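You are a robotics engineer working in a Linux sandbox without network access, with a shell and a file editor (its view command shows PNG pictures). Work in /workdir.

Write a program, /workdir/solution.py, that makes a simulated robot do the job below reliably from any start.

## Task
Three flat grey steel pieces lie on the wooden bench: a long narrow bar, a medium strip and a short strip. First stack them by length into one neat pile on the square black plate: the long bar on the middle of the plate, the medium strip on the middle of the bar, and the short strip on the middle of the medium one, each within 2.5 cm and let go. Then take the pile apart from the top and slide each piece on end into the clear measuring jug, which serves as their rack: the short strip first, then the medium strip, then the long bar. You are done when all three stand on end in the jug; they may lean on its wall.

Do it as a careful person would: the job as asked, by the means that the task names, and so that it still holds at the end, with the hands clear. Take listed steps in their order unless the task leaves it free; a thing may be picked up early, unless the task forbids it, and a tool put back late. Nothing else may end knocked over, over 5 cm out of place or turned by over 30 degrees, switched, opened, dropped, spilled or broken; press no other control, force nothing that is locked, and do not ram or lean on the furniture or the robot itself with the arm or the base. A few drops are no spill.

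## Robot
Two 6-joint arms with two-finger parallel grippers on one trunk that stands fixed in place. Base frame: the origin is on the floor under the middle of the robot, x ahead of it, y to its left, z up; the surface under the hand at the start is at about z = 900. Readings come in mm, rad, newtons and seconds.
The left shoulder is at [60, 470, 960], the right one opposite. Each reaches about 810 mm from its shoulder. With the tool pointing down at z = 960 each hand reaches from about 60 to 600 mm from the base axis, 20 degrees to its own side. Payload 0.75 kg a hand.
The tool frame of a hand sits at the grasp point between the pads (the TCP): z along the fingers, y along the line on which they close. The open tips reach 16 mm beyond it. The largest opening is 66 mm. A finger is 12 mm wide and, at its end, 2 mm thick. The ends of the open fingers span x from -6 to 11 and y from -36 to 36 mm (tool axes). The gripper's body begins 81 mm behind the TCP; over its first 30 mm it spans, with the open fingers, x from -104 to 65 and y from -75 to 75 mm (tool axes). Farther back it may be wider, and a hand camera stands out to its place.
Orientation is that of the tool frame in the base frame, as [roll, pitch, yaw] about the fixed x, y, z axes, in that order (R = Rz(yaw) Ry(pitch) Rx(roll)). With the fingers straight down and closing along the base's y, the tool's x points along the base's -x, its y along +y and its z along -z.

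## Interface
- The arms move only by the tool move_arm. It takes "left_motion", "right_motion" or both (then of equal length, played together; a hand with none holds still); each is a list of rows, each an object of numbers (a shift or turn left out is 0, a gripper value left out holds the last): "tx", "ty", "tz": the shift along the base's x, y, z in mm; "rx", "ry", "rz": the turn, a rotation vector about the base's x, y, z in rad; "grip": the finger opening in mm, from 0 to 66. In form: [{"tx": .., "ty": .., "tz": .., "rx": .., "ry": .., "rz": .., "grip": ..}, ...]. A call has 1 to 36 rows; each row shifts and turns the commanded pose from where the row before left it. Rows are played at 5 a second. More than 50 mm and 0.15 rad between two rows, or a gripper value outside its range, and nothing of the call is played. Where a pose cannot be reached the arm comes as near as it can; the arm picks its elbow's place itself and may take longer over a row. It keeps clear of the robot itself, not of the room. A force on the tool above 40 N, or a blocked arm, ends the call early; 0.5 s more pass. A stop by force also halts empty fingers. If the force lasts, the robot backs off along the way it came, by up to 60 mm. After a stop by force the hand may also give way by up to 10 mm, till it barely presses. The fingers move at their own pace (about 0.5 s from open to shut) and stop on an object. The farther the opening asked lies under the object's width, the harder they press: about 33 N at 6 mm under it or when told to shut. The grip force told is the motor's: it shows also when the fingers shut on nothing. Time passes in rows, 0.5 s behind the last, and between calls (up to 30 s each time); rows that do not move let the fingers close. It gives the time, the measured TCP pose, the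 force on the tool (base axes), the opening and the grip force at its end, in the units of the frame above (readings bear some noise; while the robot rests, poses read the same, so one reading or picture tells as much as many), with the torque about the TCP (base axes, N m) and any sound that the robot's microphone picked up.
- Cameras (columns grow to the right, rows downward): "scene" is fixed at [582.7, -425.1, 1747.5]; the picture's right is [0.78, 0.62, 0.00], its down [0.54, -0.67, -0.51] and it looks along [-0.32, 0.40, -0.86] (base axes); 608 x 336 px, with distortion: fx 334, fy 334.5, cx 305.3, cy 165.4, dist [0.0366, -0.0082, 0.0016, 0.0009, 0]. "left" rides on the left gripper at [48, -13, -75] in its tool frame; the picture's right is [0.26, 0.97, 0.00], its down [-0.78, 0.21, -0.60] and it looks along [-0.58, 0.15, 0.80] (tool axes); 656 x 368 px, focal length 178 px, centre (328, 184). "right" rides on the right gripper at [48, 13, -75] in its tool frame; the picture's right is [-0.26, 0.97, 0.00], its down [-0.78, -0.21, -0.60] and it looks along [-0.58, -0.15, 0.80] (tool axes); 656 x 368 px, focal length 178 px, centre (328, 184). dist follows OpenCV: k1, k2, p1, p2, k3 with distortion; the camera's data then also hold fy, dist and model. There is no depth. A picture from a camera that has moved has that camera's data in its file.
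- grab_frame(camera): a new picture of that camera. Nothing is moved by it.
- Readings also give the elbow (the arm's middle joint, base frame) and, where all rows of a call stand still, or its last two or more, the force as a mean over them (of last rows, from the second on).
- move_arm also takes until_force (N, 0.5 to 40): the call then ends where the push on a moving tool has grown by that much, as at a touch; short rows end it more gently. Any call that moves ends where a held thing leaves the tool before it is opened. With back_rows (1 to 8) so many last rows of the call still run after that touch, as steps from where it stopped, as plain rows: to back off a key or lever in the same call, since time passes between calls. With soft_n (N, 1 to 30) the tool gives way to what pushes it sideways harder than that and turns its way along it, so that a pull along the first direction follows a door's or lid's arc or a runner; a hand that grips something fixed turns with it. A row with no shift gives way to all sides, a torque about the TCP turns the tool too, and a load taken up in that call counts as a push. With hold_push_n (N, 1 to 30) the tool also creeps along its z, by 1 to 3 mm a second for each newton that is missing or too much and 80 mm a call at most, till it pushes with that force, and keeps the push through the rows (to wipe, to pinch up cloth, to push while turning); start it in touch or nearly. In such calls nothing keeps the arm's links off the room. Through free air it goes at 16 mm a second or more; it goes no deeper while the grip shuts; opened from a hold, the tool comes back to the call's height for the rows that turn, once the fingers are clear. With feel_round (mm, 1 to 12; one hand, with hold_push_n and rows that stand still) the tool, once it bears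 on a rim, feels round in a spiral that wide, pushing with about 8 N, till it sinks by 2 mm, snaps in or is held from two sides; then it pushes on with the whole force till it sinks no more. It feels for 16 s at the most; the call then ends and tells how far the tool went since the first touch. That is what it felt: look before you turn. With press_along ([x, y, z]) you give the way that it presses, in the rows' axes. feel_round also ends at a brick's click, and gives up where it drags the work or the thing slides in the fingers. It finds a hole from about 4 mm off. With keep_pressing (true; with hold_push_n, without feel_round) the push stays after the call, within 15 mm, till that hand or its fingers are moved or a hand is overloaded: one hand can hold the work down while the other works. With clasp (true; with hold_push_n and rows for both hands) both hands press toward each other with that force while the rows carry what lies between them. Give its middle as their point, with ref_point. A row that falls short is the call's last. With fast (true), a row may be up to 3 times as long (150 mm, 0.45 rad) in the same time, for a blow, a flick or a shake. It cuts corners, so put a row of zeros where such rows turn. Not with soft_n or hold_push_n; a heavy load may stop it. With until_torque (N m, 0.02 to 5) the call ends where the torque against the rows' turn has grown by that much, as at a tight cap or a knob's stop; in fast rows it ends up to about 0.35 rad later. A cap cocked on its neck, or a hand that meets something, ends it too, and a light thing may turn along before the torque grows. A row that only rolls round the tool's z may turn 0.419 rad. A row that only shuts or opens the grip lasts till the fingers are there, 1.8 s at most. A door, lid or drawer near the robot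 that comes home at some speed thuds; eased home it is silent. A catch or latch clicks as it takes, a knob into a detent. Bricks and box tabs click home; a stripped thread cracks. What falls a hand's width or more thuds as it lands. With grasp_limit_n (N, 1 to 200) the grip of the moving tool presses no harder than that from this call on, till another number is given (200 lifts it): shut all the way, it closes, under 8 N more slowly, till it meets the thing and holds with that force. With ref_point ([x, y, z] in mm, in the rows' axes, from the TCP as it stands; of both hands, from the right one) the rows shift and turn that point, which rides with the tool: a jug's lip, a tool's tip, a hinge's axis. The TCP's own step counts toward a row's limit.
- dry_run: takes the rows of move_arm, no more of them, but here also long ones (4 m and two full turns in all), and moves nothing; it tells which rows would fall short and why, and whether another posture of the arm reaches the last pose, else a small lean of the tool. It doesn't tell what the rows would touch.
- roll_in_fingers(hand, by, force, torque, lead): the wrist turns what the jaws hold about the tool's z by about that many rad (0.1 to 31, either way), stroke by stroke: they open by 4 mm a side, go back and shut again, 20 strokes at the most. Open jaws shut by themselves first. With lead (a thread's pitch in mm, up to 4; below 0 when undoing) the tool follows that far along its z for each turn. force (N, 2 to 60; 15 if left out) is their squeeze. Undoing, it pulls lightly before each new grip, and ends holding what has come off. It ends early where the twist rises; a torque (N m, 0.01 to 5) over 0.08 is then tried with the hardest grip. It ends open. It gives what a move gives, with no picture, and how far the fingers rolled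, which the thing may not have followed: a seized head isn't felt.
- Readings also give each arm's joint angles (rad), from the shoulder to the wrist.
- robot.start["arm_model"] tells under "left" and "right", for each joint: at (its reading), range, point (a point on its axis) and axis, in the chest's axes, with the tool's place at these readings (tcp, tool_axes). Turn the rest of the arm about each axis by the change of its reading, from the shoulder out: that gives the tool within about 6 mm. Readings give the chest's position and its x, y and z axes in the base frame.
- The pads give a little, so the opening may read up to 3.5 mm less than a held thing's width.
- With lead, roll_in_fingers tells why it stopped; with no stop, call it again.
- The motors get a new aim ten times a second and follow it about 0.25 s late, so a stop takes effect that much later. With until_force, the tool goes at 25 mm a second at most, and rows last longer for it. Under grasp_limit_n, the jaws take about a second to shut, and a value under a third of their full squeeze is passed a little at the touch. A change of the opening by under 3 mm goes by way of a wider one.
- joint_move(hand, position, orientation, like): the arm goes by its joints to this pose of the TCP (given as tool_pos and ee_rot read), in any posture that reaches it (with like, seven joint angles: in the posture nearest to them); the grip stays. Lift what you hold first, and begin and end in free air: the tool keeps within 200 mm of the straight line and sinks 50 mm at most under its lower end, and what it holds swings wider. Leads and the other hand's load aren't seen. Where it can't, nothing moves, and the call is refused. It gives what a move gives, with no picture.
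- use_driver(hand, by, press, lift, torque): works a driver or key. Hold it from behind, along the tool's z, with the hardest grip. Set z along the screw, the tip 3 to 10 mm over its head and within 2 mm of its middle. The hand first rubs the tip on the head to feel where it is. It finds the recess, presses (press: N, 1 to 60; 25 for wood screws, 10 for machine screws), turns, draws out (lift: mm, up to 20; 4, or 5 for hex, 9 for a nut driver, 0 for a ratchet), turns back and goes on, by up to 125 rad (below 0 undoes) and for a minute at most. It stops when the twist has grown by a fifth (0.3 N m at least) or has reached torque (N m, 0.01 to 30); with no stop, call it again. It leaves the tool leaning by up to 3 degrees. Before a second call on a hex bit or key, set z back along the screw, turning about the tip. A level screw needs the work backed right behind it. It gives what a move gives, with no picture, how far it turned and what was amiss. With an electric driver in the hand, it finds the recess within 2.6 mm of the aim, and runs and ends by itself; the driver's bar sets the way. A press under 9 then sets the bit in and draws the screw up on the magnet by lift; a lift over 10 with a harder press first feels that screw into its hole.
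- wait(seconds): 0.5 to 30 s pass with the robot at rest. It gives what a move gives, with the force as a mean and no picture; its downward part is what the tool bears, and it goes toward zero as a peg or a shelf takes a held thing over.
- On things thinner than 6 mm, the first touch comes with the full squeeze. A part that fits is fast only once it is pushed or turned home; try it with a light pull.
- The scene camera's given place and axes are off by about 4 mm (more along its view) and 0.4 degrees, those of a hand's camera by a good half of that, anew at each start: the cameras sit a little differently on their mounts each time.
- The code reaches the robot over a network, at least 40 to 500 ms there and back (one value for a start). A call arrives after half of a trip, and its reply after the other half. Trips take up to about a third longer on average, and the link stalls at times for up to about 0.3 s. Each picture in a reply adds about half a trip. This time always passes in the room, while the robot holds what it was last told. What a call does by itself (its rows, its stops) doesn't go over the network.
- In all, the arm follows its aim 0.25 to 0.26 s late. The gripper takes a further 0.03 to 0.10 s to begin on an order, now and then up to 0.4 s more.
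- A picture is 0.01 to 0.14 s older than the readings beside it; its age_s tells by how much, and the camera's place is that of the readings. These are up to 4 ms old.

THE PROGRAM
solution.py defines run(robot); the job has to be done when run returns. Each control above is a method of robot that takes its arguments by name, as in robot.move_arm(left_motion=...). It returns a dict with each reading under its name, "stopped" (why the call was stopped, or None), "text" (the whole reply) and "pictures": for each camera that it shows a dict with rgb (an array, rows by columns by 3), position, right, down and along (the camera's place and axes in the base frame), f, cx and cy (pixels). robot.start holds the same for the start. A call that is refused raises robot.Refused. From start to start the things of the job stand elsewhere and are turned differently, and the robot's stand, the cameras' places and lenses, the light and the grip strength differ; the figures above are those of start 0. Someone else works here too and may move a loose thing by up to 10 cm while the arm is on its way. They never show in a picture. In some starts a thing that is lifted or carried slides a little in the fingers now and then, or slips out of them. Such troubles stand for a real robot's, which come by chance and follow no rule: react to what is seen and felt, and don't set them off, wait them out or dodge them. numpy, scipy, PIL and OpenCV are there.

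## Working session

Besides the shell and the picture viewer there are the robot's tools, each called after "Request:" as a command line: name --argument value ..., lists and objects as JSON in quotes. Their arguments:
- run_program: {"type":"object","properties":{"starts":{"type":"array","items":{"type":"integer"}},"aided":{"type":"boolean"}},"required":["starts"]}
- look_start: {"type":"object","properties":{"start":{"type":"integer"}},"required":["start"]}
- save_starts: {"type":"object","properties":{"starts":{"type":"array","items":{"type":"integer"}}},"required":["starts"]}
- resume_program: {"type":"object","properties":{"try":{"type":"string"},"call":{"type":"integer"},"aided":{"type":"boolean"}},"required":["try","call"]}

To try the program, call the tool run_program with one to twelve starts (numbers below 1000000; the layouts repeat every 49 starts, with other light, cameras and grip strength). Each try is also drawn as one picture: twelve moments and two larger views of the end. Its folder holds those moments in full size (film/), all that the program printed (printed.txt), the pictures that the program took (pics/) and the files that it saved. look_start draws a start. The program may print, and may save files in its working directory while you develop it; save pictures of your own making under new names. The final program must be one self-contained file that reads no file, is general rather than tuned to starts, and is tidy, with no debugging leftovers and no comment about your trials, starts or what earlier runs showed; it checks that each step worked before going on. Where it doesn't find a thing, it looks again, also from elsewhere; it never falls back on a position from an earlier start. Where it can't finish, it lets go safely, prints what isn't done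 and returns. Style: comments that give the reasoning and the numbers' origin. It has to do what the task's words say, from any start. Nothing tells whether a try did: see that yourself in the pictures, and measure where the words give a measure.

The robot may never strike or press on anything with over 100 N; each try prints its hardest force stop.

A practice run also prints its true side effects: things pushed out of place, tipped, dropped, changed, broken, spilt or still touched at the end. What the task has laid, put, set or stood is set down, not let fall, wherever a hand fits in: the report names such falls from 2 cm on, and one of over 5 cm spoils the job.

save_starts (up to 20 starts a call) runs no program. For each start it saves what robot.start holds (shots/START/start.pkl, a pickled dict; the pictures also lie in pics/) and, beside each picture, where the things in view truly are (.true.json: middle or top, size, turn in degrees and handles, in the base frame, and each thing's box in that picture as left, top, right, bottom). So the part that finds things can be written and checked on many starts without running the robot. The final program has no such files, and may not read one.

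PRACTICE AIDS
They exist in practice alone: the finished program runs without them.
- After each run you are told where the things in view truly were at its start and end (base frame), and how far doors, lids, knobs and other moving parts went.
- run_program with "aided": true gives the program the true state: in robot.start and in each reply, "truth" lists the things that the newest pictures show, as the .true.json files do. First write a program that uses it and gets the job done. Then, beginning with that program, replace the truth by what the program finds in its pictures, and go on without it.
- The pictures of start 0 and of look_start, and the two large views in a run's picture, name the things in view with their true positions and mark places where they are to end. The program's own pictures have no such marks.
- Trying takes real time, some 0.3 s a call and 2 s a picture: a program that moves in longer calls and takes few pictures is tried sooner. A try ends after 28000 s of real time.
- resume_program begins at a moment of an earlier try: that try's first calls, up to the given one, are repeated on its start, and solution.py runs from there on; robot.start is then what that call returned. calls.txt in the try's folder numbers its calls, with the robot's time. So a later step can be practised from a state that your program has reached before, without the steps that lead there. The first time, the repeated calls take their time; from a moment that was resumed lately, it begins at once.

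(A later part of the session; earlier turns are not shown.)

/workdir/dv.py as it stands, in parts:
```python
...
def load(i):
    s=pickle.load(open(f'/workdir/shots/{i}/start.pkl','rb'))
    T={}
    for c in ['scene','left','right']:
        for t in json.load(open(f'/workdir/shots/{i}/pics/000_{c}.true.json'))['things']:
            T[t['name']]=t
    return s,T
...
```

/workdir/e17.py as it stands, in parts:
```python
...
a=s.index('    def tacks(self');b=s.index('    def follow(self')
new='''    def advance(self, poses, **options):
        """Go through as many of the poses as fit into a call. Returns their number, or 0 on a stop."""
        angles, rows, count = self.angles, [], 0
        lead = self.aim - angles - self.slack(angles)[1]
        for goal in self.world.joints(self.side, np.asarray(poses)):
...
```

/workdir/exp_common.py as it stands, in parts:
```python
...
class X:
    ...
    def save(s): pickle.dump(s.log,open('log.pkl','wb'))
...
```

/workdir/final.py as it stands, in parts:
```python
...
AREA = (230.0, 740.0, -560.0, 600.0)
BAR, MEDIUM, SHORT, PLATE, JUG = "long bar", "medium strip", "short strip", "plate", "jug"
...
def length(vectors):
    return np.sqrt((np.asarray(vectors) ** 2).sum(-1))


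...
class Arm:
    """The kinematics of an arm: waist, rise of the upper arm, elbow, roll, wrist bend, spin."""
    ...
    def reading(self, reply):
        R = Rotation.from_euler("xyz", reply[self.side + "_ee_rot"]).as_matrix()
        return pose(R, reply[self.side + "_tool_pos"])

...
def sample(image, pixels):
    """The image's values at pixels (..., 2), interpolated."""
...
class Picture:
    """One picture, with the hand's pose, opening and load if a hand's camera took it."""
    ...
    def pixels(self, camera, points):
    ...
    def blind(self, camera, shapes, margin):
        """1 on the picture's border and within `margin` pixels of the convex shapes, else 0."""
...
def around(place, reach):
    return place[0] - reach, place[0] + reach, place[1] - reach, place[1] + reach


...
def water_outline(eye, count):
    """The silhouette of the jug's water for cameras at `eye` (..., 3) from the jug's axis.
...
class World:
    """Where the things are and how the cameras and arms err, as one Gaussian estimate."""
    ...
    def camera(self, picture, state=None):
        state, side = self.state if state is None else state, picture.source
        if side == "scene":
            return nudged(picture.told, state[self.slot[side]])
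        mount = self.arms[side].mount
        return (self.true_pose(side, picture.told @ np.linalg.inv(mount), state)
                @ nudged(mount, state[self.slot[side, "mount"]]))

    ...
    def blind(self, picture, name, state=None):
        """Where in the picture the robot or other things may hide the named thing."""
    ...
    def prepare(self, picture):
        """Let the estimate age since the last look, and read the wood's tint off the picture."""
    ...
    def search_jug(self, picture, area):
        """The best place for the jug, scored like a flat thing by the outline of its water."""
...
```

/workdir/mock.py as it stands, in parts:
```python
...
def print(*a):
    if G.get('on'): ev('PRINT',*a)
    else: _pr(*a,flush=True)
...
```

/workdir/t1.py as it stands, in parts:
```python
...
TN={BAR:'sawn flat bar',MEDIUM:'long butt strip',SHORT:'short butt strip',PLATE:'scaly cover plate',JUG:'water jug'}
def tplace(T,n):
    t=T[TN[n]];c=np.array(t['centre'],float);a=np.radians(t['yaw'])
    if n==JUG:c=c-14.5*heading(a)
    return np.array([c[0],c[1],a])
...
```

```bash
cd /workdir && sed -n 305,445p src/p2.py
```

```text
            block((-30, 30), (-75, 75), (-70, -120)), block((-104, 65), (-28, 28), (-70, -140)),
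            block((-45, 45), (-35, 35), (-100, -215)),
            np.concatenate([finger_sections(OPEN, s)[:4].reshape(-1, 3) for s in (-1, 1)]))]

    def blind(self, picture, name, state=None):
        """Where in the picture the robot or other things may hide the named thing."""
        camera = self.camera(picture, state)
        shapes = [shape for side, reading in self.readings.items() if side != picture.source
                  for shape in self.arm_shapes(side, self.true_pose(side, reading))]
        if picture.source != "scene":
            tool = self.tool(picture, state)
            shapes += [carry(tool, shape) for shape in picture.foreground()]
        mask = picture.blind(camera, shapes, 4)
        shapes = []
        if name != JUG and JUG in self.lying:
            shapes.append(carry(self.frame(JUG, state), np.concatenate(
                [ring(jug_radius(z), z) for z in (BENCH, self.jug_content)])))
        if name == JUG:
            shapes += [carry(self.frame(other, state), body(other)) for other in self.flat_things()]
        shapes += [carry(self.frame(other, state), body(other)) for other in self.lying_on(name)]
        return np.maximum(mask, picture.blind(camera, shapes, 1))

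    def outline(self, picture, name):
        eye = np.linalg.inv(self.frame(name))[:3] @ self.camera(picture)[:, 3]
        if name == JUG:
            points, out = water_outline(eye, 24)
            tangents = np.cross(UP, out) * 12
            return Outline(name, list(zip(points - tangents, points + tangents, out)), picture.water_edge, 24)
        # A piece's sides mirror the wood, so its top ends the grey; the plate is dark all over.
        top = SIZE[name][2] / 2
        heights = [-top if name == PLATE and (eye - a) @ out > 0 else top
                   for a, _, out in rectangle(name, [top] * 4)]
        return Outline(name, rectangle(name, heights), picture.grey_edge, 20)

    @staticmethod
    def fingertips(picture):
        lines = []
        for side in (-1, 1):
            corners = (FINGERTIP + [0, picture.opening / 2, 0]) * [1, side, 1]
            lines += [(corners[k], corners[k + 1], corners[k:k + 2].mean(0) - corners.mean(0)) for k in (0, 2, 3)]
        return Outline(None, lines, picture.black_edge, 12)

    def view(self, picture, outline, state):
        frame = self.frame(outline.name, state) if outline.name else self.tool(picture, state)
        return outline.seen(picture, self.camera(picture, state), frame)

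    def sensitivity(self, picture, outlines, state):
        """How the stretches' middles move in the picture with each number of the state."""
        def middles(state):
            camera = self.camera(picture, state)
            frames = [self.frame(o.name, state) if o.name else self.tool(picture, state) for o in outlines]
            return picture.pixels(camera, np.concatenate(
                [carry(f, o.points.mean(1)) for f, o in zip(frames, outlines)]))

        sources = [picture.source] + [o.name for o in outlines]
        base = middles(state)
        rates = np.zeros(base.shape + state.shape)
        for key, slot in self.slot.items():
            if key in sources or key[0] in sources:
                for i in slot:
                    rates[..., i] = (middles(state + 1e-4 * (np.arange(len(state)) == i)) - base) / 1e-4
        return rates

    # -- learning from pictures

    def prepare(self, picture):
        """Let the estimate age since the last look, and read the wood's tint off the picture."""
        side = picture.source
        if side != "scene":
            last = self.looked_from.get(side, picture.told)
            self.looked_from[side] = picture.told
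            moved = length(picture.told[:3, 3] - last[:3, 3]) + 200 * length((picture.told - last)[:3, :3].ravel())
            kept, slot = np.exp(-(moved + 5) / 400), self.slot[side, "rest"]
            self.state[slot] *= kept
            self.covariance[slot] *= kept
            self.covariance[:, slot] *= kept
            self.covariance[slot, slot] += (1 - kept ** 2) * self.spread[slot] ** 2
        pixels = picture.pixels(self.camera(picture), WORKTOP)
        free = (sample(self.blind(picture, None), pixels) < 0.2) & (self.ground(WORKTOP, margin=10) == BENCH)
        picture.wood = np.percentile(tint(sample(picture.rgb, pixels[free]) if free.sum() > 30 else picture.rgb), 60)

    def align(self, picture):
        """A first guess of the state that brings the known outlines onto the picture's edges.

        It tries a grid over the three ways in which the outlines are least certain to lie.
        """
        blind = self.blind(picture, None)
        outlines = [self.outline(picture, name) for name in self.lying]
        if not outlines:
            return self.state
        views = [self.view(picture, o, self.state) for o in outlines]
        pixels, normals = np.concatenate([v[0].mean(1) for v in views]), np.concatenate([v[1] for v in views])
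        shown = sample(blind, pixels) < 0.2
        if shown.sum() < 6:
            return self.state
        values, vectors = np.linalg.eigh(self.covariance)
        root = vectors * np.sqrt(np.maximum(values, 0))
        rates = self.sensitivity(picture, outlines, self.state)[shown] @ root
        _, sizes, ways = np.linalg.svd(rates.reshape(-1, len(root)) / np.sqrt(shown.sum()), full_matrices=False)
        steps = np.stack(grid(*[np.linspace(-3, 3, 1 + 2 * int(min(s + 0.7, 13))) if s > 0.3 else [0]
                                for s in sizes[:3]]), -1)
        tried = pixels[shown] + np.einsum("nij,kj->kni", rates @ ways[:3].T, steps)
        inner, outer = tried - 2.5 * normals[shown], tried + 2.5 * normals[shown]
        contrast = picture.grey_edge(sample(picture.rgb, inner), sample(picture.rgb, outer))
        contrast = np.where(sample(blind, inner) + sample(blind, outer) < 0.2, contrast, 0.3)
        best = np.argmax(contrast.sum(1) - 0.3 * (steps ** 2).sum(1))
        return self.state + root @ (steps[best] @ ways[:3])

    def refine(self, picture, state):
        """Fit the estimate to the picture's edges, beginning at `state`.

        Returns the things that the picture shows where they are thought to be.
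        """
        outlines = [self.outline(picture, name) for name in self.lying]
        if picture.source != "scene" and picture.opening > OPEN - 3:
            outlines.append(self.fingertips(picture))
        covariance = self.covariance
        for reach in (8, 5, 3, 2):
            used, offsets, normals, groups, chosen, confirmed = [], [], [], [], [], set()
            for outline in outlines:
                pixels, normal = self.view(picture, outline, state)
                blind = self.blind(picture, outline.name, state) if outline.name else picture.blind(None, [], 0)
                offset, strength, shown = picture.snap(pixels, normal, reach, outline.contrast, blind)
                shown &= length(pixels[:, -1] - pixels[:, 0]) > 1.5
                good = shown & (strength > 0.45)
                if good.sum() >= max(shown.sum() / 2, 3):
                    if self.confirms(outline, shown, good):
                        confirmed.add(outline.name)
                    used.append(outline)
                    chosen.append(good)
                    offsets.append(offset)
                    normals.append(normal)
                    groups.append(100 * len(used) + outline.edge * (outline.name != JUG))
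            if not used:
                break
            good = np.concatenate(chosen)
            offsets, normals, groups = (np.concatenate(v)[good] for v in (offsets, normals, groups))
            H = np.einsum("ni,nij->nj", normals, self.sensitivity(picture, used, state)[good])
            innovation = offsets + H @ (state - self.state)
            # A stretch is good to half a pixel, and those of one edge share as much again.
            # Those that the fit leaves far off count for less.
```

```bash
cd /workdir && sed -n 1,380p src/p4.py
```

```text
# ------------------------------------------------------------------------------------ moving

FIRM = 200.0  # as a limit on the grip this means none
# Grips under which a piece swivels, yet which bear five times its weight.
LOOSE = {SHORT: 12.0, MEDIUM: 14.0, BAR: 15.0}


class Hand:
    """Moves one arm through true poses.

    Rows shift the arm's aim, and a joint follows only once the aim leads it by enough to overcome
    its friction; on turning back that costs up to 25 mm at the hand. So the rows add that lead, and
    each call starts from the pose that was read, which makes up for what the last one has missed.
    """

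    def __init__(self, robot, planner, side):
        self.robot, self.planner, self.world, self.side = robot, planner, planner.world, side
        self.arm, self.width = self.world.arms[side], robot.start[side + "_gripper_width"]
        self.aim = self.angles + self.slack(self.angles)[1]
        self.home = planner.home(side)

    @property
    def pose(self):
        return self.world.true_pose(self.side, self.world.readings[self.side])

    @property
    def held(self):
        return self.world.loads[self.side]

    @held.setter
    def held(self, held):
        self.world.loads[self.side] = held

    @property
    def angles(self):
        return self.arm.joints(self.world.readings[self.side])

    @property
    def excess(self):
        """By how much the load is more than the shoulder lifts, in N m."""
        return self.arm.burden(self.pose, WEIGHT[self.held.name] if self.held else 0.0) - LIFTS

    def slack(self, angles):
        """The lead that sets each joint moving, and the sag; both as the joint readings show them.

        The shoulder's grow with the reach and the load. The leads are taken a sixth short, so as not to overshoot.
        """
        reach = length((self.arm.wrist(self.arm.tool(angles)) - self.arm.shoulder)[:2]) / 600
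        return (np.array([3.1, 3.5 + (22 if self.held else 18) * reach, 8.0, 3.0, 4.2, 3.4]) / 1000,
                np.array([0, (49 if self.held else 34) * reach, 0, 0, 0, 0]) / 1000)

    def call(self, rows, driven=0.0, **options):
        """Play rows, and return why they were stopped, if they were.

        `driven` is 1 or -1 for each joint that the rows end by turning that way.
        """
        try:
            reply = self.robot.move_arm(**{self.side + "_motion": rows}, **options)
        except self.robot.Refused as refusal:
            raise Stuck(f"a move was refused: {refusal}")
        stopped = reply["stopped"]
        if stopped:  # give the fingers time to shut, if they have lost their load
            reply = self.robot.wait(seconds=1)
        self.world.readings = {side: arm.reading(reply) for side, arm in self.world.arms.items()}
        self.width = reply[self.side + "_gripper_width"]
        band, sag = self.slack(self.angles)
        lead = self.aim - self.angles - sag
        # A shoulder that cannot lift keeps its aim, or each call would raise that further.
        overtaxed = (np.arange(6) == 1) & (lead > band) & (self.excess > 0.1)
        lead = np.select([overtaxed, driven != 0], [lead, driven * band], np.clip(lead, -band, band))
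        self.aim = self.angles + sag + (-band if stopped else lead)
        if self.held and not self.holds(self.held.name):
            name = self.held.name
            self.world.lose(name, (self.pose @ self.held.frame)[:3, 3])
            self.held = None
            raise Stuck(f"the {name} has slipped out of the fingers")
        return stopped

    def holds(self, name):
        return -6 < self.width - SIZE[name][1] < 4  # the pads give by up to 3.5

    def grip(self, opening, force=FIRM):
        for _ in range(3):
            if not self.call([{"grip": float(min(opening, OPEN))}], grasp_limit_n=force):
                return
        raise Stuck(f"the {self.side} hand's fingers keep being stopped")

    def advance(self, poses, **options):
        """Go through as many of the poses as fit into a call. Returns their number, or 0 on a stop."""
        angles, rows, count = self.angles, [], 0
        lead = self.aim - angles - self.slack(angles)[1]
        for goal in self.world.joints(self.side, np.asarray(poses)):
            if goal[2] < min(16 * DEG, angles[2] - DEG):
                raise Stuck(f"the {self.side} arm does not reach so far")
            band, sag = self.slack(goal)
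            # The lead swings over gradually, so that a joint that all but rests is not shaken.
            lead = np.clip(lead + 6 * (goal - angles), -band, band)
            start, angles, self.aim = self.aim, goal, goal + sag + lead
            twist = twist_between(self.arm.tool(start), self.arm.tool(self.aim))
            # A stretched arm turns its joints slowly, or their drag would read as a collision.
            pace = np.interp(goal[2] / DEG, [40, 55, 70], [0.022, 0.05, 0.2])
            parts = 1 + int(min(max(length(twist[:3]) / 45, length(twist[3:]) / 0.14,
                                    np.abs(self.aim - start)[:3].max() / pace), 11))
            rows += [dict(zip(("tx", "ty", "tz", "rx", "ry", "rz"), (twist / parts).tolist()))] * parts
            count += 1
            if len(rows) > 24:
                break
        stopped = self.call(rows, np.trunc(lead / band), **options)
        return 0 if stopped or apart(self.pose, poses[count - 1]) > 50 else count

    def play(self, poses):
        """Go through the poses. Friction alone can stop a stretched arm, so it takes six stops to give up."""
        poses, stops = np.asarray(poses), 0
        while len(poses):
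            count = self.advance(poses)
            if not count:
                stops, count = stops + 1, np.argmin(apart(poses, self.pose))
            if stops == 6:
                raise Stuck(f"the {self.side} arm is blocked")
            poses = poses[count:]

    def follow(self, way, stride):
        """Go along closely spaced poses, at most `stride` a row, and slower at the ends."""
        steps = strides(way)
        distance, rows = np.r_[0, np.cumsum(steps)], np.r_[0, np.cumsum(steps / stride)]
        part = np.linspace(0, 1, 2 + int(1.4 * rows[-1]))[1:]
        index = np.searchsorted(rows, rows[-1] * (part - 0.4 * np.sin(2 * np.pi * part) / (2 * np.pi)) - 1e-6)
        # The first and last 40 mm are calls of their own, since the tight spots lie there.
        for chunk in np.split(way[index], np.searchsorted(distance[index], [40, max(distance[-1] - 40, 40)])):
            if len(chunk):
                self.play(chunk)

    def slide(self, shift, stride=12.0):
        """Go in a straight line."""
        way = shifted(self.pose, np.linspace(0, 1, 60)[:, None] * shift)
        self.follow(way, stride)
        self.settle(way[-1], 8.0)

    def settle(self, goal, tolerance=2.0):
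        for _ in range(8):
            if apart(self.pose, goal) < tolerance:
                break
            self.play([goal])

    def travel(self, goal):
        way = self.planner.route(self.side, self.pose, goal, self.held, self.width)
        room = self.planner.room(self.side, way[1::4], self.width, self.held)
        self.follow(way, np.repeat(np.clip(room / 2.5, 10, 24 if self.held else 36), 4))
        self.settle(goal, 6.0)

    def back_off(self):
        """Draw back along the fingers. A load too far out is first slid in; 35 mm take off 1 N m."""
        if self.excess > 0:
            self.slide(5 * UP - heading(self.angles[0]) * (35 * self.excess + 4), 5.0)
        self.slide(-HOVER * self.pose[:3, 2])

    def park(self):
        if length((self.pose - self.home)[:3, 3]) > 60:
            self.travel(self.home)

    def lower(self, way, probe, beyond, push=3.5):
        """Lower the tool's point `probe` until something bears it, or to `beyond` under its goal.

        `way` gives the pose for each height over the goal. The force reading is mostly friction,
        so a touch is told by the hand staying `push` mm behind its aim, which presses with 2 N a mm.
        Returns the height of the touch over the goal, or None.
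        """
        def height(T):
            return carry(T, probe[None])[0, 2] - carry(way(0.0), probe[None])[0, 2]

        now, lost = height(self.pose), 0.0
        while now > 0.6 - beyond:
            step = min(2.5 if lost else np.clip(now - 6, 2.5, 10.0), now + beyond)
            stopped = not self.advance([way(now - step)])
            gone, now = now - height(self.pose), height(self.pose)
            lost = lost + step - gone if gone < 0.6 * step else 0.0
            # A touch that comes too early has to prove itself by more of a push.
            if step <= 2.5 and gone < 0.35 * step and lost > max(push, min(now, 11)):
                if not stopped:  # a stop has taken the push off already
                    self.call([{"tz": float(lost - 1)}])
                return now
        return None

    def descend(self, goal, beyond):
        """Like lower, along the fingers to the pose `goal`, and straight down past it."""
        def way(height):
            return backed_off(goal, height / -goal[2, 2]) if height > 0 else shifted(goal, UP * height)

        return self.lower(way, Held.TIPS, beyond)

    def picture(self):
        data = self.robot.grab_frame(camera=self.side)["pictures"][self.side]
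        return Picture(self.side, data, self.width, self.held)

    def look(self, wanted=()):
        """Learn from a picture, and return which of the wanted things it shows."""
        picture = self.picture()
        if self.held and self.held.hangs:
            self.gauge(picture)
        return self.world.study(picture, wanted)

    def gauge(self, picture):
        """See how the load hangs. Where the picture does not tell, it is taken to hang as before."""
        swings = self.held.swing + np.arange(-30, 21, 2) * DEG
        picture.held = self.held = self.world.gauge(picture, self.held, swings) or self.held


# ----------------------------------------------------------------------------------- the job

# The job is given up when a step takes so many handlings, or goes wrong so often running in the same way.
HANDLINGS, REPEATS = 40, 6
UNDER = {BAR: PLATE, MEDIUM: BAR, SHORT: MEDIUM}
ENTRY = JUG_RIM + 30 - JUG_FLOOR  # the height over the jug's floor at which a piece waits


class Job:
    """The steps of the job. Each acts on what was last seen, and raises Stuck if that proves wrong."""

    def __init__(self, robot):
        self.robot = robot
        self.world = World({side: Arm(side, robot.start) for side in ("left", "right")})
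        self.world.readings = {side: arm.reading(robot.start) for side, arm in self.world.arms.items()}
        self.planner = Planner(self.world, robot.start["pictures"])
        self.hands = {side: Hand(robot, self.planner, side) for side in self.world.arms}
        self.pile_was_built, self.racked = False, []
        self.racking = None  # the arm that fills the jug, and its heading
        self.at_jug = None  # the piece that was last taken there
        self.handle_doubt = 8  # so many of the handle's 72 bearings may stay open

    def use(self, side):
        """The hand on that side, with the other one out of its way."""
        for hand in self.hands.values():
            if hand.side != side:
                hand.park()
        return self.hands.get(side)

    # -- looking

    def overview(self, wanted):
        picture = Picture("scene", self.robot.grab_frame(camera="scene")["pictures"]["scene"])
        seen = self.world.study(picture, wanted)
        if self.planner.bare is None:
            self.planner.map_bench(picture)
        return seen

    def inspect(self, side, point, wanted, views):
        """Look at a point with a hand's camera, from elsewhere than the `views` had so far."""
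        hand = self.hands[side]
        view = self.planner.viewpoint(side, np.array([*point[:2], BENCH + 20]), hand.held, hand.width, views)
        if view is None:
            return set()
        views.append(view)
        self.use(side).travel(view)
        return hand.look(wanted)

    def take_stock(self):
        """Find all things that are not in the jug: by the scene camera, else by those of the hands."""
        world = self.world
        self.use(None)
        # What is known goes from the bottom up. Of the rest the shortest goes first, for it could
        # pass for a longer one where it ends against something dark.
        wanted = [name for name in dict.fromkeys([*world.lying, PLATE, SHORT, MEDIUM, BAR, JUG])
                  if name not in self.racked]
        seen = self.overview(wanted)

        def missing():  # what lies under a piece that was seen needs no proof of its own
            return [name for name in wanted if name not in seen and name not in self.racked and not (
                name in world.flat_things() and seen.intersection(world.lying_on(name)))]

        def search(name):
            for side, view in self.planner.lookouts(name) if name in missing() else ():
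                self.use(side).travel(view)
                seen.update(self.hands[side].look(missing()))
                if name not in missing():
                    break

        for name in missing():
            if world.place(name).any():
                search(name)
        for name in set(missing()).intersection(PIECES):
            # A piece that was lost over the jug and does not lie beside it is in it.
            if name == self.at_jug and length((world.place(name) - world.place(JUG))[:2]) < RIM_RADIUS + 20:
                self.racked.append(name)
                world.jug_content = max(world.jug_content, JUG_FLOOR + SIZE[name][0])
            world.lose(name)
        if missing():
            self.use(None)
            seen |= self.overview(missing())
        for name in missing():
            search(name)
        if missing():
            raise Stuck("not found: " + ", ".join(missing()))

    def survey(self):
        """Find the things, and let each hand see them, which shows how its arm errs."""
        self.take_stock()
        world = self.world
        for side in ("right", "left"):
            views, shoulder = [], world.arms[side].shoulder
            for name in sorted(world.flat_things(), key=lambda n: length((world.place(n) - shoulder)[:2])):
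                if len(views) < 2:
                    self.inspect(side, world.place(name), [], views)
        self.study_jug()
        return True

    def study_jug(self):
        """Look at the jug from several sides, until it is clear where its handle points."""
        world, views = self.world, []
        near, far = sorted(self.hands, key=lambda s: length((world.place(JUG) - world.arms[s].shoulder)[:2]))
        for side in (near, near, near, far, far):
            if world.handle_bearings().sum() <= self.handle_doubt:
                return
            self.inspect(side, world.place(JUG), [JUG], views)
        self.handle_doubt = world.handle_bearings().sum() + 4  # more looks would tell no more

    # -- picking up and setting down

    def approach(self, hand, plan, wanted):
        """Hover over the best of the poses from `plan` until a look no longer shifts it.

        Returns that pose, and which of the wanted things were seen.
        """
        goal, seen = None, set()
        for _ in range(5):
            poses, cost = plan()
            poses, cost = poses.reshape(-1, 4, 4), cost.ravel()
            change = 0 * cost if goal is None else apart(poses, goal)
            best = np.argmin(cost + np.minimum(change / 3, 15))
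            if cost[best] > 1.5 * LIMIT:
                break
            if goal is not None and change[best] < 12:
                hand.settle(backed_off(poses[best], HOVER), 3.0)
                return poses[best], seen
            goal = poses[best]
            hand.travel(backed_off(goal, HOVER))
            seen = hand.look(wanted)
            if wanted and not seen:
                seen = self.overview(wanted)
        raise Stuck(f"the {hand.side} hand cannot get to its place")

    def missed(self, name, how):
        """The error to raise when a piece is not as thought. It is then looked for afresh."""
        self.world.lose(name, self.world.place(name))
        self.at_jug = None
        return Stuck(f"the {name} {how}")

    def pick(self, side, name, offset, onward=0.0):
        """Pinch a piece `offset` ahead of its middle. `onward` is the cost of each tilt later on."""
        hand, world, planner = self.use(side), self.world, self.planner

        def plan():
            poses, cost = planner.picks(side, name, offset)
            return poses, cost + np.minimum(onward - np.min(onward), LIMIT)

        grip, seen = self.approach(hand, plan, [name])
        if name not in seen:
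            raise self.missed(name, "does not lie as it did")
        if world.lying_on(name):
            raise Stuck(f"something has come to lie on the {name}")
        on_bench, flush = planner.tip_level(name) == BENCH, False
        if not on_bench:
            # The pictures give heights to 3 mm, too roughly for a pile, so the fingers feel its top first.
            top = world.height_at(name, carry(grip, Held.TIPS[None])[0])
            hand.grip(6)
            touch = hand.descend(shifted(grip, UP * (top - tip_height(grip))), 7.0)
            if touch is None or touch > 7:
                raise self.missed(name, "does not lie at the height thought")
            world.feel(side, top)
            underside, flush = tip_height(hand.pose) - SIZE[name][2], planner.flush(name, grip)
            hand.slide(-35 * grip[:3, 2])
            grip = shifted(grip, UP * (underside + SPARE * flush - tip_height(grip)))
        # Each finger comes down in the middle of the free space on its side.
        left, right = np.clip((planner.finger_room(name, grip) - 4) / 2, 1.5, 8.0)
        grip = shifted(grip, grip[:3, 1] * (left - right) / 2)
        hand.grip(SIZE[name][1] + left + right)
        for _ in range(4):
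            touch = hand.descend(grip, 8.0 if on_bench else 0.0)
            if not flush or tip_height(hand.pose) > tip_height(grip) - SPARE + 0.7:
```

```bash
cd /workdir && sed -n 380,720p src/p4.py; cat src/devhook.py
```

```text
            if not flush or tip_height(hand.pose) > tip_height(grip) - SPARE + 0.7:
                break
            hand.slide(-25 * grip[:3, 2])  # a joint that breaks free can take the hand too deep
        else:
            raise Stuck(f"the fingers do not stop level with the {name}")
        if touch is not None and touch > 4.5:
            raise self.missed(name, "leaves a finger no room to come down")
        if touch is not None and on_bench:
            world.feel(side, BENCH)
        place = world.place(name)
        if name not in hand.look([name]) or length((world.place(name) - place)[:2]) > 8:
            raise self.missed(name, "has moved from between the fingers")
        hand.grip(0, LOOSE[name] if offset else FIRM)
        if not hand.holds(name):
            raise self.missed(name, "was missed by the fingers")
        hand.held = Held.between(name, hand.pose, world.frame(name))
        del world.lying[name]
        if not offset:
            with self.lifting(hand):
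                hand.back_off()

    @contextlib.contextmanager
    def lifting(self, hand):
        """A piece that cannot be lifted may be caught under another, so it is let go again."""
        try:
            yield
        except Stuck:
            if hand.held:
                self.sink(hand)
            raise

    def let_go(self, hand):
        """Open the fingers on a piece that lies flat, draw back, and see where it lies."""
        name, frame = hand.held.name, hand.pose @ hand.held.frame
        self.world.put(name, [frame[0, 3], frame[1, 3], np.arctan2(frame[1, 0], frame[0, 0])], 4.0)
        hand.held = None
        hand.grip(SIZE[name][1] + 16)
        hand.back_off()
        hand.grip(OPEN)
        if name not in hand.look([name]):
            raise self.missed(name, "does not lie where it was put")

    def put(self, hand, aim, watched=()):
        """Set a level piece down on the place that `aim` gives; the `watched` things bear on that."""
        world, held = self.world, hand.held

        def plan():
            frames = [world.lying_frame(held.name, place, world.resting(held.name, place))
                      for place in (aim(), aim() + UP * np.pi)]
            poses = np.array(frames) @ np.linalg.inv(held.frame)
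            return poses, self.planner.hovering(hand.side, poses, hand.width + 16, held)

        goal, seen = self.approach(hand, plan, watched)
        if watched and not seen and hand.excess < 0:  # the load hides too much, so look from aside
            if not self.inspect(hand.side, world.place(PLATE), watched, []):
                raise Stuck("the plate does not lie as it did")
            goal, _ = self.approach(hand, plan, ())
        # If the pile is gone from under it, the piece goes on down to the bench.
        touch = hand.descend(goal, tip_height(goal) - BENCH + 10)
        if touch is None or touch > 20:
            raise Stuck(f"the {held.name} does not come to rest where it should")
        self.let_go(hand)

    def sink(self, hand):
        """Set a piece down right where it is, for want of a way to anywhere else."""
        name, start, room = hand.held.name, hand.pose, self.planner.floor_room(hand.pose, None)
        hand.grip(0, LOOSE[name])
        hand.lower(lambda height: shifted(start, (height - room) * UP), Held.TIPS, 35.0)
        hand.held = hand.held.swung(yaw_and_tilt(hand.pose)[1] - np.pi / 2)
        self.let_go(hand)

    def stand_up(self, hand, swing):
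        """Raise the pinched end until the piece hangs at about this swing, then clamp it."""
        name, planner = hand.held.name, self.planner
        with self.lifting(hand):
            for poses in np.split(planner.lift(hand.side, name, hand.pose, swing), 4):
                hand.play(poses)
        hand.settle(poses[-1], 6.0)
        force = LOOSE[name]
        for _ in range(4):
            tilt = yaw_and_tilt(hand.pose)[1]
            hand.held = hand.held.swung(np.clip(hand.held.swing, tilt - HANG, tilt + HANG))
            hand.gauge(hand.picture())
            hang, short = abs(tilt - hand.held.swing), swing - hand.held.swing
            if hang > 2 * HANG:
                force *= 0.8
                hand.grip(0, force)
            elif -10 * DEG < short < 7 * DEG:
                break
            else:  # the hand has to tilt farther than the swing wanted, by what friction holds
                hand.held = hand.held.swung(swing)
                hand.travel(planner.retilt(hand.side, hand.pose, hand.held, swing + np.sign(short) * hang))
        hand.grip(0)

    def lay_down(self, hand, spots, ahead=0.0):
        """Lay what a hand holds on the best of the spots, `ahead` being the cost of going on from each."""
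        planner, held = self.planner, hand.held
        flat, upright, cost = planner.laying(hand.side, held, spots)
        total = cost + (ahead + length(spots[:, :2] - hand.pose[:2, 3]) / 40)[:, None] + 1e6 * (cost > LIMIT)
        best = np.unravel_index(np.argmin(total), total.shape)
        if not held.hangs:
            return self.put(hand, lambda: spots[best[0]])
        # The foot is stood on the bench, and the loosened hand swings down about it.
        hand.travel(shifted(upright[best], 30 * UP))
        if hand.lower(lambda height: shifted(upright[best], height * UP), held.foot, 25.0) is None:
            raise Stuck(f"the {held.name} does not come to stand on the bench")
        hand.grip(0, LOOSE[held.name])
        arc = planner.arc(flat[best], SIZE[held.name][0] / 2 + held.ahead, 1.0, held.swing + HANG)
        for poses in np.array_split(arc[9:0:-1], 4):
            hand.play(poses)
        hand.descend(flat[best], 10.0)
        hand.held = held.swung(yaw_and_tilt(hand.pose)[1] - np.pi / 2)
        self.let_go(hand)

    def drag(self, side, name, which):
        """Slide a piece under the shut fingers, out of a place where it cannot be pinched."""
        hand, planner = self.use(side), self.planner
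        start, seen = self.approach(hand, lambda: [v[which] for v in planner.dragging(side, name)], [name])
        if name not in seen:
            raise self.missed(name, "does not lie as it did")
        _, shift, place = (v[which] for v in planner.drags(name))
        hand.grip(3)
        if hand.descend(start, 10.0) is None:
            raise self.missed(name, "does not lie at the height thought")
        hand.advance(shifted(hand.pose, np.linspace(0, 1, 15)[1:, None] * shift), hold_push_n=8, press_along=[0, 0, -1])
        self.world.moved_to(name, place)
        hand.back_off()
        hand.grip(OPEN)
        if name not in hand.look([name]):
            self.world.lose(name, place)
            self.take_stock()

    def relay(self, name, onward, direct=np.inf):
        """Move a piece to another place if it goes on from there for less than `direct`."""
        if direct < RELAY:
            return False
        cost, side, kind, detail, spots, ahead = self.planner.relay(name, onward)
        if cost + RELAY >= direct:
            return False
        hand = self.hands[side]
        if kind == "drag":
            self.drag(side, name, detail)
            return True
        if kind == "end":
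            self.pick(side, name, self.planner.end_offset(name))
            self.stand_up(hand, detail)
        else:
            self.pick(side, name, 0.0, detail)
        self.lay_down(hand, spots, ahead)
        return True

    def uncover(self, names):
        """Move the topmost of these pieces out of the way, if there is any."""
        for name in reversed(self.world.flat_things()):
            if name in names:
                if not self.relay(name, lambda spots: 0.0):
                    raise Stuck(f"the {name} is in the way and out of reach")
                return True
        return False

    # -- the pile

    def piled(self, name):
        """Whether a piece lies well within the 25 mm allowed, and squarely enough to bear the next."""
        world = self.world
        off = world.place(name) - world.place(UNDER[name])
        along, across = np.abs(off[:2] @ turn(2, world.place(name)[2])[:2, :2])
        return (abs(world.lying[name][0] - self.planner.pile_height(name)) < 1 and np.hypot(along, across) < 17
                and (name == BAR or across < 9 and abs(wrap(off[2], np.pi)) < 10 * DEG))

    def build_pile(self):
        """Do one handling toward the pile. Returns whether it is finished."""
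        world, planner = self.world, self.planner
        name = next((name for name in PIECES if not self.piled(name)), None)
        if name is None:
            self.pile_was_built = True
            return True
        under, later = UNDER[name], PIECES[PIECES.index(name) + 1:]
        if self.uncover([other for other in later if other in world.lying_on(name) + world.lying_on(PLATE)]):
            return False
        yaw = planner.pile_yaw() if name == BAR else None

        def aim():
            return np.r_[world.place(under)[:2], yaw] if name == BAR else world.place(under)

        put = {side: planner.piling(side, name, aim()) for side in self.hands}
        direct, side = min(((planner.picks(s, name, 0.0)[1] + put[s]).min(), s) for s in self.hands)
        if not self.relay(name, lambda spots: np.minimum.reduce([
                (planner.grips(s, name, spots, BENCH, 0.0)[1] + put[s]).min((-2, -1)) for s in self.hands]), direct):
            self.pick(side, name, 0.0, put[side])
            self.put(self.hands[side], aim, [PLATE, *PIECES[:PIECES.index(name)]])
        return False

    # -- the jug

    def choose_racking(self):
        """The arm and the heading for all three pieces, so that they come to lean like books."""
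        choices = []
        for side in self.hands:
            cost, yaw = self.planner.rack_yaw(side)
            cost += sum(min(self.planner.picks(side, name, self.planner.end_offset(name))[1].min(), 1.5 * RELAY)
                        for name in PIECES if name not in self.racked)
            choices.append((cost, side, yaw))
        return min(choices)[1:]

    def rack_next(self):
        """Do one handling toward the jug. Returns whether all three stand in it."""
        planner = self.planner
        name = next((name for name in reversed(PIECES) if name not in self.racked), None)
        if name is None:
            return True
        if self.uncover(self.world.lying_on(name)):
            return False
        if not self.racked or planner.best_swing(self.racking[0], name, self.racking[1])[0] > LIMIT:
            self.racking = self.choose_racking()
        (side, yaw), offset = self.racking, planner.end_offset(name)
        if not self.relay(name, lambda spots: planner.grips(side, name, spots, BENCH, offset)[1].min((-2, -1)),
                          planner.picks(side, name, offset)[1].min()):
            self.pick(side, name, offset)
            self.stand_up(self.hands[side], planner.best_swing(side, name, yaw)[1])
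            self.slide_in(self.hands[side], yaw)
            self.check_rack(side, name)
        return False

    def slide_in(self, hand, yaw):
        """Stand the hanging piece on the jug's floor and let go of it."""
        world, planner, name = self.world, self.planner, hand.held.name
        world.jug_content = max(world.jug_content, JUG_RIM)
        views, seen, misses, self.at_jug = [], set(), 0, name
        for _ in range(8):
            cost, lean, pinched = planner.slide_in(hand.side, hand.held, yaw)
            if cost > 2 * LIMIT:
                raise Stuck("the jug stands out of reach")

            def way(height):  # after a miss the foot goes nearer to the wall, behind the pieces before it
                return planner.in_jug(held, yaw, JUG_FLOOR + height, lean, pinched, FOOT - 6 * (misses % 3))

            held, place = hand.held, world.place(JUG)
            hand.travel(way(ENTRY))
            seen |= self.overview([JUG])
            if not seen:  # from here the hand's camera cannot see the jug
                seen = self.inspect(hand.side, place, [JUG], views)
                continue
            if length((world.place(JUG) - place)[:2]) > 8:
                continue
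            hand.gauge(hand.picture())
            held = hand.held
            hand.settle(way(ENTRY), 3.0)
            way_out = way(np.linspace(-22.0, ENTRY, 100))
            try:  # it takes some 20 N to wedge the foot in between the wall and the foot before it
                touch = hand.lower(way, held.foot, 22.0, 10.0 if self.racked else 3.5)
                if touch is not None and touch < 22 + 6 * misses:
                    self.racked.append(name)
                    hand.held = None
                    # Within the rim the fingers have room to open by 3 mm a side.
                    hand.grip(SIZE[name][1] + (20 if name == BAR else 6))
                    return
            finally:
                hand.follow(way_out[np.argmin(length((way_out - hand.pose)[:, :3, 3])):75 if not hand.held else 100], 12.0)
            misses += 1
        raise Stuck(f"the {name} does not go into the jug")

    def check_rack(self, side, name):
        """See that the jug still stands, and that the piece has not come to lie beside it."""
        world, place = self.world, self.world.place(JUG)
        world.jug_content = max(world.jug_content, JUG_FLOOR + SIZE[name][0])
        world.lose(name, place)
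        self.hands[side].grip(OPEN)
        self.use(None)
        stands = self.overview([JUG]) or self.inspect(side, place, [JUG], [])
        # The piece was let go on the floor of the jug, unless that had been moved away just before.
        if not stands or length((world.place(JUG) - place)[:2]) > 25:
            self.use(None)
            if self.overview([name]):  # the scene camera is too far off to be believed alone
                world.lose(name, world.place(name))
                if self.inspect(side, world.place(name), [name], []):
                    self.racked.remove(name)
                    raise Stuck(f"the {name} lies beside the jug")
        if not stands:
            raise Stuck("the jug does not stand as it did")

    # -- when something goes wrong

    def free_hands(self):
        """Get the hands clear of what they are at, and lay down what they hold."""
        for hand in self.hands.values():
            if not hand.held and self.planner.floor_room(hand.pose, None) < 20:
                hand.grip(OPEN)
            if hand.held and not hand.held.hangs and hand.excess > 0:
                self.sink(hand)
            if self.planner.floor_room(hand.pose, hand.held) < 20:
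                hand.back_off()
            if hand.held:
                self.lay_down(hand, self.planner.free_spots(hand.held.name, hand.pose[:3, 3]))
            hand.grip(OPEN)

    def persist(self, step):
        """Repeat a step until it reports that it is finished, taking stock after each mishap."""
        troubles, shaken = [], False
        for _ in range(HANDLINGS):
            try:
                if shaken:
                    self.free_hands()
                    self.take_stock()
                    self.study_jug()
                    shaken = False
                if step():
                    return
            except Stuck as stuck:
                troubles, shaken = troubles + [str(stuck)], True
                if troubles[-REPEATS:] == [str(stuck)] * REPEATS:
                    raise
                print(f"Trying again: {stuck}.")
        raise Stuck("too much keeps going wrong")

    def wind_up(self):
        """End with empty hands that are clear of everything."""
        for _ in range(3):
            try:
                self.free_hands()
                self.use(None)
                return
            except Stuck as stuck:
                print(f"While putting the arms away: {stuck}.")
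        for hand in self.hands.values():
            with contextlib.suppress(Stuck):
                if hand.held:
                    self.sink(hand)


def run(robot):
    job = Job(robot)
    try:
        for step in (job.survey, job.build_pile, job.rack_next):
            job.persist(step)
        print("Done: the pile was built, and all three pieces stand in the jug.")
    except Stuck as stuck:
        undone = [] if job.pile_was_built else ["building the pile"]
        undone += [f"standing the {name} in the jug" for name in reversed(PIECES) if name not in job.racked]
        print(f"Given up: {stuck}. Not done: {', '.join(undone) or 'seeing that the jug still stands'}.")
    job.wind_up()


# ---- practice logging (not part of the final file)
import pickle as _pk, time as _tm, traceback as _tb, copy as _cp
np.set_printoptions(precision=1, suppress=True, linewidth=220)
_TN={BAR:'sawn flat bar',MEDIUM:'long butt strip',SHORT:'short butt strip',PLATE:'scaly cover plate',JUG:'water jug'}
_L=dict(calls=[],looks=[],lines=[],T={},clock=0.,job=None)
def _log(*a): _L['lines'].append(f"[{len(_L['calls']):3d} {_L['clock']:5.0f}] "+' '.join(str(x) for x in a))
def _tplace(n):
    t=_L['T'][_TN[n]];c=np.array(t['centre'],float);a=np.radians(t['yaw'])
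    if n==JUG:c=c-14.5*heading(a)
    return np.array([c[0],c[1],a])
def _errs(w):
    return ' '.join(f"{n[:3]}{(lambda d:np.r_[d[:2],wrap(d[2],np.pi/(2 if n==PLATE else 1))/DEG*(n!=JUG)])(w.place(n)-_tplace(n))}" for n in w.lying if _TN[n] in _L['T'])
class _Robot:
    def __init__(s,r): s._r=r;s.start=r.start;s.Refused=r.Refused;s._note(r.start)
    def _note(s,rep):
        for t in rep.get('truth') or []: _L['T'][t['name']]=t
        _L['clock']=rep.get('clock',_L['clock'])
    def __getattr__(s,k):
        def f(**kw):
            rep=getattr(s._r,k)(**kw);s._note(rep)
            _L['calls'].append((k,kw,{a:b for a,b in rep.items() if a not in('pictures',)}))
            if rep.get('stopped'): _log('STOPPED',rep['stopped'][:90])
            return rep
        return f
def _snap(w):
    c=_cp.copy(w);c.loads={k:_hd(v) for k,v in w.loads.items()};return _pk.loads(_pk.dumps({k:v for k,v in c.__dict__.items() if k!='arms'}))
def _hd(h): return None if h is None else (h.name,float(h.swing),float(h.ahead),float(h.above))
_pi=Picture.__init__
def _pinit(s,source,data,opening=OPEN,held=None): _pi(s,source,data,opening,held);s.data=dict(data)
Picture.__init__=_pinit
_st,_rl,_ga,_rf=World.study,World.relocate,World.gauge,World.refine
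def _study(w,pic,wanted):
    e=dict(kind='study',source=pic.source,data=pic.data,opening=pic.opening,held=_hd(pic.held),wanted=list(wanted),before=_snap(w),T=dict(_L['T']),call=len(_L['calls']));_L['looks'].append(e)
    _L['sc']=[];_L['found']={};t0=_tm.process_time();c0=w.camera(pic);seen=_st(w,pic,wanted);e['after']=_snap(w)
    _log(f"  look#{len(_L['looks'])-1}",pic.source,'cam',(w.camera(pic)-c0)[:3,3],'conf',','.join(sorted((n or 'f')[:3] for n in _L['found'])),' '.join(_L['sc']),'seen',','.join(sorted(n[:3] for n in seen)),_errs(w),'H%d'%w.handle_bearings().sum(),'%.1fs'%(_tm.process_time()-t0))
    return seen
def _relocate(w,pic,n):
    r=_rl(w,pic,n);d=w.place(n)-r[1];_L['sc'].append(f"{n[:3]}={r[0]:.2f}"+(f"/{length(d[:2]):.0f}" if n in w.lying else ''));return r
def _refine(w,pic,st):
    f=_rf(w,pic,st);_L['found']=f;return f
def _gauge(w,pic,held,sw):
    _L['looks'].append(dict(kind='gauge',source=pic.source,data=pic.data,opening=pic.opening,held=_hd(held),before=_snap(w),T=dict(_L['T']),call=len(_L['calls'])))
    h=_ga(w,pic,held,sw);T=w.tool(pic);t=_L['T'].get(_TN[held.name]);g=h or held
    _log(f"  gauge#{len(_L['looks'])-1} {'ok' if h else 'FAILED'} tilt {yaw_and_tilt(T)[1]/DEG:.0f} swing {held.swing/DEG:.0f}->{g.swing/DEG:.1f} ahead {held.ahead:.0f}->{g.ahead:.1f} above {g.above:.1f}",*(('true hang',round(90-t['tilt'],1),'err',(T@g.frame)[:3,3]-t['centre']) if t else ()))
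    return h
World.study,World.relocate,World.gauge,World.refine=_study,_relocate,_gauge,_refine
def _short(x):
    if isinstance(x,Hand): return x.side
    if isinstance(x,np.ndarray) and x.shape==(4,4): return f"{np.round(x[:3,3])} yt{np.round(np.array(yaw_and_tilt(x))/DEG)}"
    if callable(x) or isinstance(x,np.ndarray) and x.size>4: return ''
    if isinstance(x,float): return f'{x:.2f}'
    return str(x)
def _wrap(cls,name,after=None):
    f=getattr(cls,name)
    def g(s,*a,**k):
        if after is None: _log(name,getattr(s,'side',''),*map(_short,a))
        r=f(s,*a,**k)
        if after: _log(after(s,a,r))
        return r
    setattr(cls,name,g)
for _n in('pick','put','stand_up','lay_down','slide_in','check_rack','drag','take_stock','let_go','free_hands'): _wrap(Job,_n)
def _true(s):
    t=s.held and _L['T'].get(_TN[s.held.name]);return f" held err {(s.pose@s.held.frame)[:3,3]-t['centre']} tilt {t['tilt']} z {t['foot_top_z']}" if t else ''
_wrap(Hand,'travel',lambda s,a,r:f"  travel {s.side} {_short(a[0])} off {(s.pose-a[0])[:3,3]} room {s.planner.room(s.side,s.pose,s.width,s.held):.0f} el {s.angles[2]/DEG:.0f}"+_true(s))
_wrap(Hand,'lower',lambda s,a,r:f"  lower -> {r if r is None else round(r,1)} off {(s.pose-a[0](0.))[:3,3]} el {s.angles[2]/DEG:.0f}"+_true(s))
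_wrap(Hand,'grip',lambda s,a,r:f"  grip {a} -> {s.width}"+_true(s))
_wrap(Planner,'relay',lambda s,a,r:f"  relay? {a[0]} {[_short(x) for x in r[:4]]}")
_wrap(Job,'choose_racking',lambda s,a,r:f"racking {r[0]} {r[1]/DEG:.0f}")
_run=run
def run(robot):
    import builtins
    global print
    def print(*a): builtins.print(f"[{_L['clock']:.0f}]",*a);_log('PRINT',*a)
    t0=_tm.process_time()
    try: _run(_Robot(robot))
    except Exception: print(_tb.format_exc())
    finally:
        if _L['T']: builtins.print('END',*[(n[:3],_L['T'][_TN[n]]['tilt'],_L['T'][_TN[n]]['foot_top_z'][0],int(length((np.array(_L['T'][_TN[n]]['centre'])-_tplace(JUG))[:2]))) for n in PIECES])
        builtins.print('calls',len(_L['calls']),'looks',len(_L['looks']),'cpu %.0f'%(_tm.process_time()-t0))
        open('log.txt','w').write('\n'.join(_L['lines'])+'\n')
        _pk.dump(dict(start={k:v for k,v in robot.start.items()},calls=_L['calls'],looks=_L['looks']),open('log.pkl','wb'))
```

```bash
cd /workdir && export OMP_NUM_THREADS=1 && ls shots | wc -l && cat > t30.py <<'EOF'
exec(open('t1.py').read().split("if __name__")[0])
import os
ids=sorted(int(x) for x in os.listdir('shots') if x.isdigit())
R=[]
for i in ids:
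    s,T=load(i)
    if TN[JUG] not in T: print(i,'no jug');continue
    w=World({h:Arm(h,s) for h in('left','right')});w.readings={h:a.reading(s) for h,a in w.arms.items()}
    pic=Picture('scene',s['pictures']['scene']);w.prepare(pic);cam=w.camera(pic);bl=w.blind(pic,None)
    P=tplace(T,JUG);ax=np.array([P[0],P[1],0])
    pts,out=water_outline(cam[:3,3]-ax,24);vis=1-sample(bl,pic.pixels(cam,ax+pts)).mean()
    sc,pl=w.search_jug(pic,AREA);st,pt=w.search_jug(pic,around(P,15))
    R.append((i,P[0],P[1],vis,st,sc,length(np.array(pl[:2])-P[:2]),pl[0],pl[1]))
R=np.array(R);np.save('dev/jug0.npy',R)
print('x',np.percentile(R[:,1],[0,5,50,95,100]),'y',np.percentile(R[:,2],[0,5,50,95,100]))
np.set_printoptions(precision=2)
print(R[(R[:,6]>15)|(R[:,4]<.7)])
EOF
python t30.py
```

```text
198
x [310.8 339.1 450.5 566.8 610.3] y [ 16.2  24.7 159.3 305.2 327.4]
[[   1.    423.47  283.57    1.      0.82    0.89   17.66  417.    300.  ]
 [   4.    356.79  316.52    0.69    0.64    0.77  212.67  505.    164.  ]
 [   5.    367.99  193.25    1.      0.8     0.8    17.14  351.    191.  ]
 [   8.    432.43  125.47    1.      0.57    0.63  321.76  735.     16.  ]
 [  10.    431.46  305.2     1.      0.55    0.57  194.68  473.    115.  ]
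 [  14.    416.44   16.25    1.      0.77    0.75  326.33  733.    -63.  ]
 [  16.    482.25  133.5     1.      0.63    0.81  208.08  377.    -46.  ]
 [  21.    529.52   85.79    1.      0.54    0.65  276.35  362.   -134.  ]
 [  22.    310.77  178.77    1.      0.63    0.76  199.74  416.      9.  ]
 [  23.    360.75  176.56    1.      0.61    0.79  225.15  465.    -23.  ]
 [  30.    458.13  238.24    1.      0.71    0.74  369.49  738.     -3.  ]
 [  32.    480.5    60.      1.      0.83    0.85   15.21  483.     45.  ]
 [  36.    453.29   16.28    1.      0.58    0.68  215.09  413.   -195.  ]
 [  39.    520.64  144.98    1.      0.62    0.67  175.18  529.    -30.  ]
 [  42.    499.52  196.76    1.      0.59    0.62    7.78  499.    189.  ]
 [  44.    388.92  327.42    0.83    0.63    0.62  225.47  496.    129.  ]
 [  46.    339.08  293.58    0.46    0.59    0.76  234.84  328.     59.  ]
 [  48.    461.77  127.39    1.      0.65    0.65    3.4   462.    124.  ]
 [  50.    423.47  284.57    1.      0.6     0.64  240.6   420.     44.  ]
 [  55.    420.5   198.      1.      0.59    0.59  150.38  470.     56.  ]
 [  56.    334.46  203.99    1.      0.72    0.76  220.54  443.     12.  ]
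 [  57.    432.43  125.47    1.      0.62    0.67    3.75  431.    122.  ]
 [  62.    450.46  114.99    1.      0.82    0.87  163.32  440.    -48.  ]
 [  67.    541.51   65.07    1.      0.62    0.8   205.32  386.    -69.  ]
 [  73.    380.94  156.      1.      0.75    0.85  189.4   411.    -31.  ]
 [  74.    341.52  287.28    1.      0.78    0.75  250.67  428.     52.  ]
 [  76.    420.5   241.      1.      0.75    0.71  210.43  517.     54.  ]
 [  77.    487.61  125.23    1.      0.48    0.74  219.22  394.    -73.  ]
 [  81.    480.5    60.      1.      0.81    0.72  273.29  727.    -58.  ]
 [  84.    490.82  233.99    1.      0.44    0.68  260.99  490.    -27.  ]
 [  89.    442.48  122.79    1.      0.45    0.78  273.5   374.   -142.  ]
 [  91.    499.52  196.76    1.      0.47    0.73  273.25  471.    -75.  ]
 [  92.    481.37  296.04    1.      0.92    0.95   19.26  478.    315.  ]
 [ 137.    520.64  144.98    1.      0.59    0.82  170.45  543.    -24.  ]
 [ 142.    388.92  327.42    0.54    0.67    0.66    4.94  384.    327.  ]
 [ 148.    423.47  283.57    0.22    0.34    0.62  191.67  444.     93.  ]
 [ 149.    580.5   159.25    1.      0.67    0.62    7.26  575.    164.  ]
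 [ 152.    367.99  193.25    1.      0.81    0.87   19.88  363.    174.  ]
 [ 157.    431.46  305.2     1.      0.56    0.66  225.91  490.     87.  ]
 [ 160.    450.46  114.99    1.      0.76    0.73  163.46  438.    -48.  ]
 [ 161.    416.44   16.25    1.      0.55    0.69  209.28  420.   -193.  ]
 [ 166.    480.56  135.74    1.      0.65    0.68  186.14  385.    -24.  ]
 [ 169.    310.77  178.77    1.      0.72    0.72  191.68  407.     13.  ]
 [ 173.    494.24   61.87    1.      0.65    0.67  190.71  342.    -53.  ]
 [ 174.    420.5   241.      1.      0.6     0.79  169.31  493.     88.  ]
 [ 175.    487.61  125.23    1.      1.      1.     17.24  487.    108.  ]
 [ 177.    458.13  238.24    1.      0.6     0.68  279.62  736.    207.  ]
 [ 178.    436.64  203.03    1.      0.96    0.96   15.35  443.    217.  ]
 [ 180.    494.72  241.48    1.      0.61    0.71  199.23  395.     69.  ]
 [ 181.    534.02  228.36    1.      0.46    0.72  248.29  496.    -17.  ]
 [ 189.    499.52  196.76    1.      0.66    0.65   10.78  507.    189.  ]
 [ 193.    339.08  293.58    0.44    0.52    0.74  436.3   739.    468.  ]
 [ 194.    526.98  178.64    1.      0.62    0.62    7.37  520.    181.  ]
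 [ 200.    356.79  316.52    1.      0.7     0.71   17.92  353.    299.  ]
 [ 204.    432.43  125.47    1.      0.64    0.71  222.3   504.    -85.  ]
 [ 207.    382.     66.06    1.      0.74    0.71  166.23  345.    -96.  ]
 [ 208.    492.07   63.51    1.      0.61    0.75  181.7   435.   -109.  ]
 [ 209.    450.46  114.99    1.      0.59    0.69  187.23  460.    -72.  ]
 [ 215.    480.56  135.74    1.      0.61    0.8   206.04  373.    -40.  ]
 [ 218.    310.77  178.77    1.      0.66    0.69  196.8   412.     10.  ]
 [ 220.    380.94  156.      1.      0.67    0.7   190.72  413.    -32.  ]
 [ 224.    487.61  125.23    1.      0.6     0.61   11.8   484.    114.  ]
 [ 229.    494.72  240.48    1.      0.57    0.67  206.43  386.     65.  ]
 [ 230.    534.02  228.36    1.      0.64    0.64    6.71  535.    235.  ]
 [ 231.    490.82  233.99    1.      0.56    0.66  353.84  383.    571.  ]
 [ 232.    453.29   16.28    1.      0.92    0.84  163.5   421.   -144.  ]
 [ 233.    500.46   87.01    1.      0.65    0.89   23.13  515.    105.  ]
 [ 235.    520.64  144.98    1.      0.52    0.79  174.3   549.    -27.  ]
 [ 238.    499.52  196.76    1.      0.89    0.88   15.42  504.    182.  ]
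 [ 240.    388.92  327.42    1.      0.58    0.72  214.77  492.    139.  ]
 [ 242.    339.08  293.58    1.      0.53    0.63  424.11  736.    443.  ]
 [ 244.    461.77  127.39    1.      0.65    0.74  231.3   348.    -74.  ]]
```

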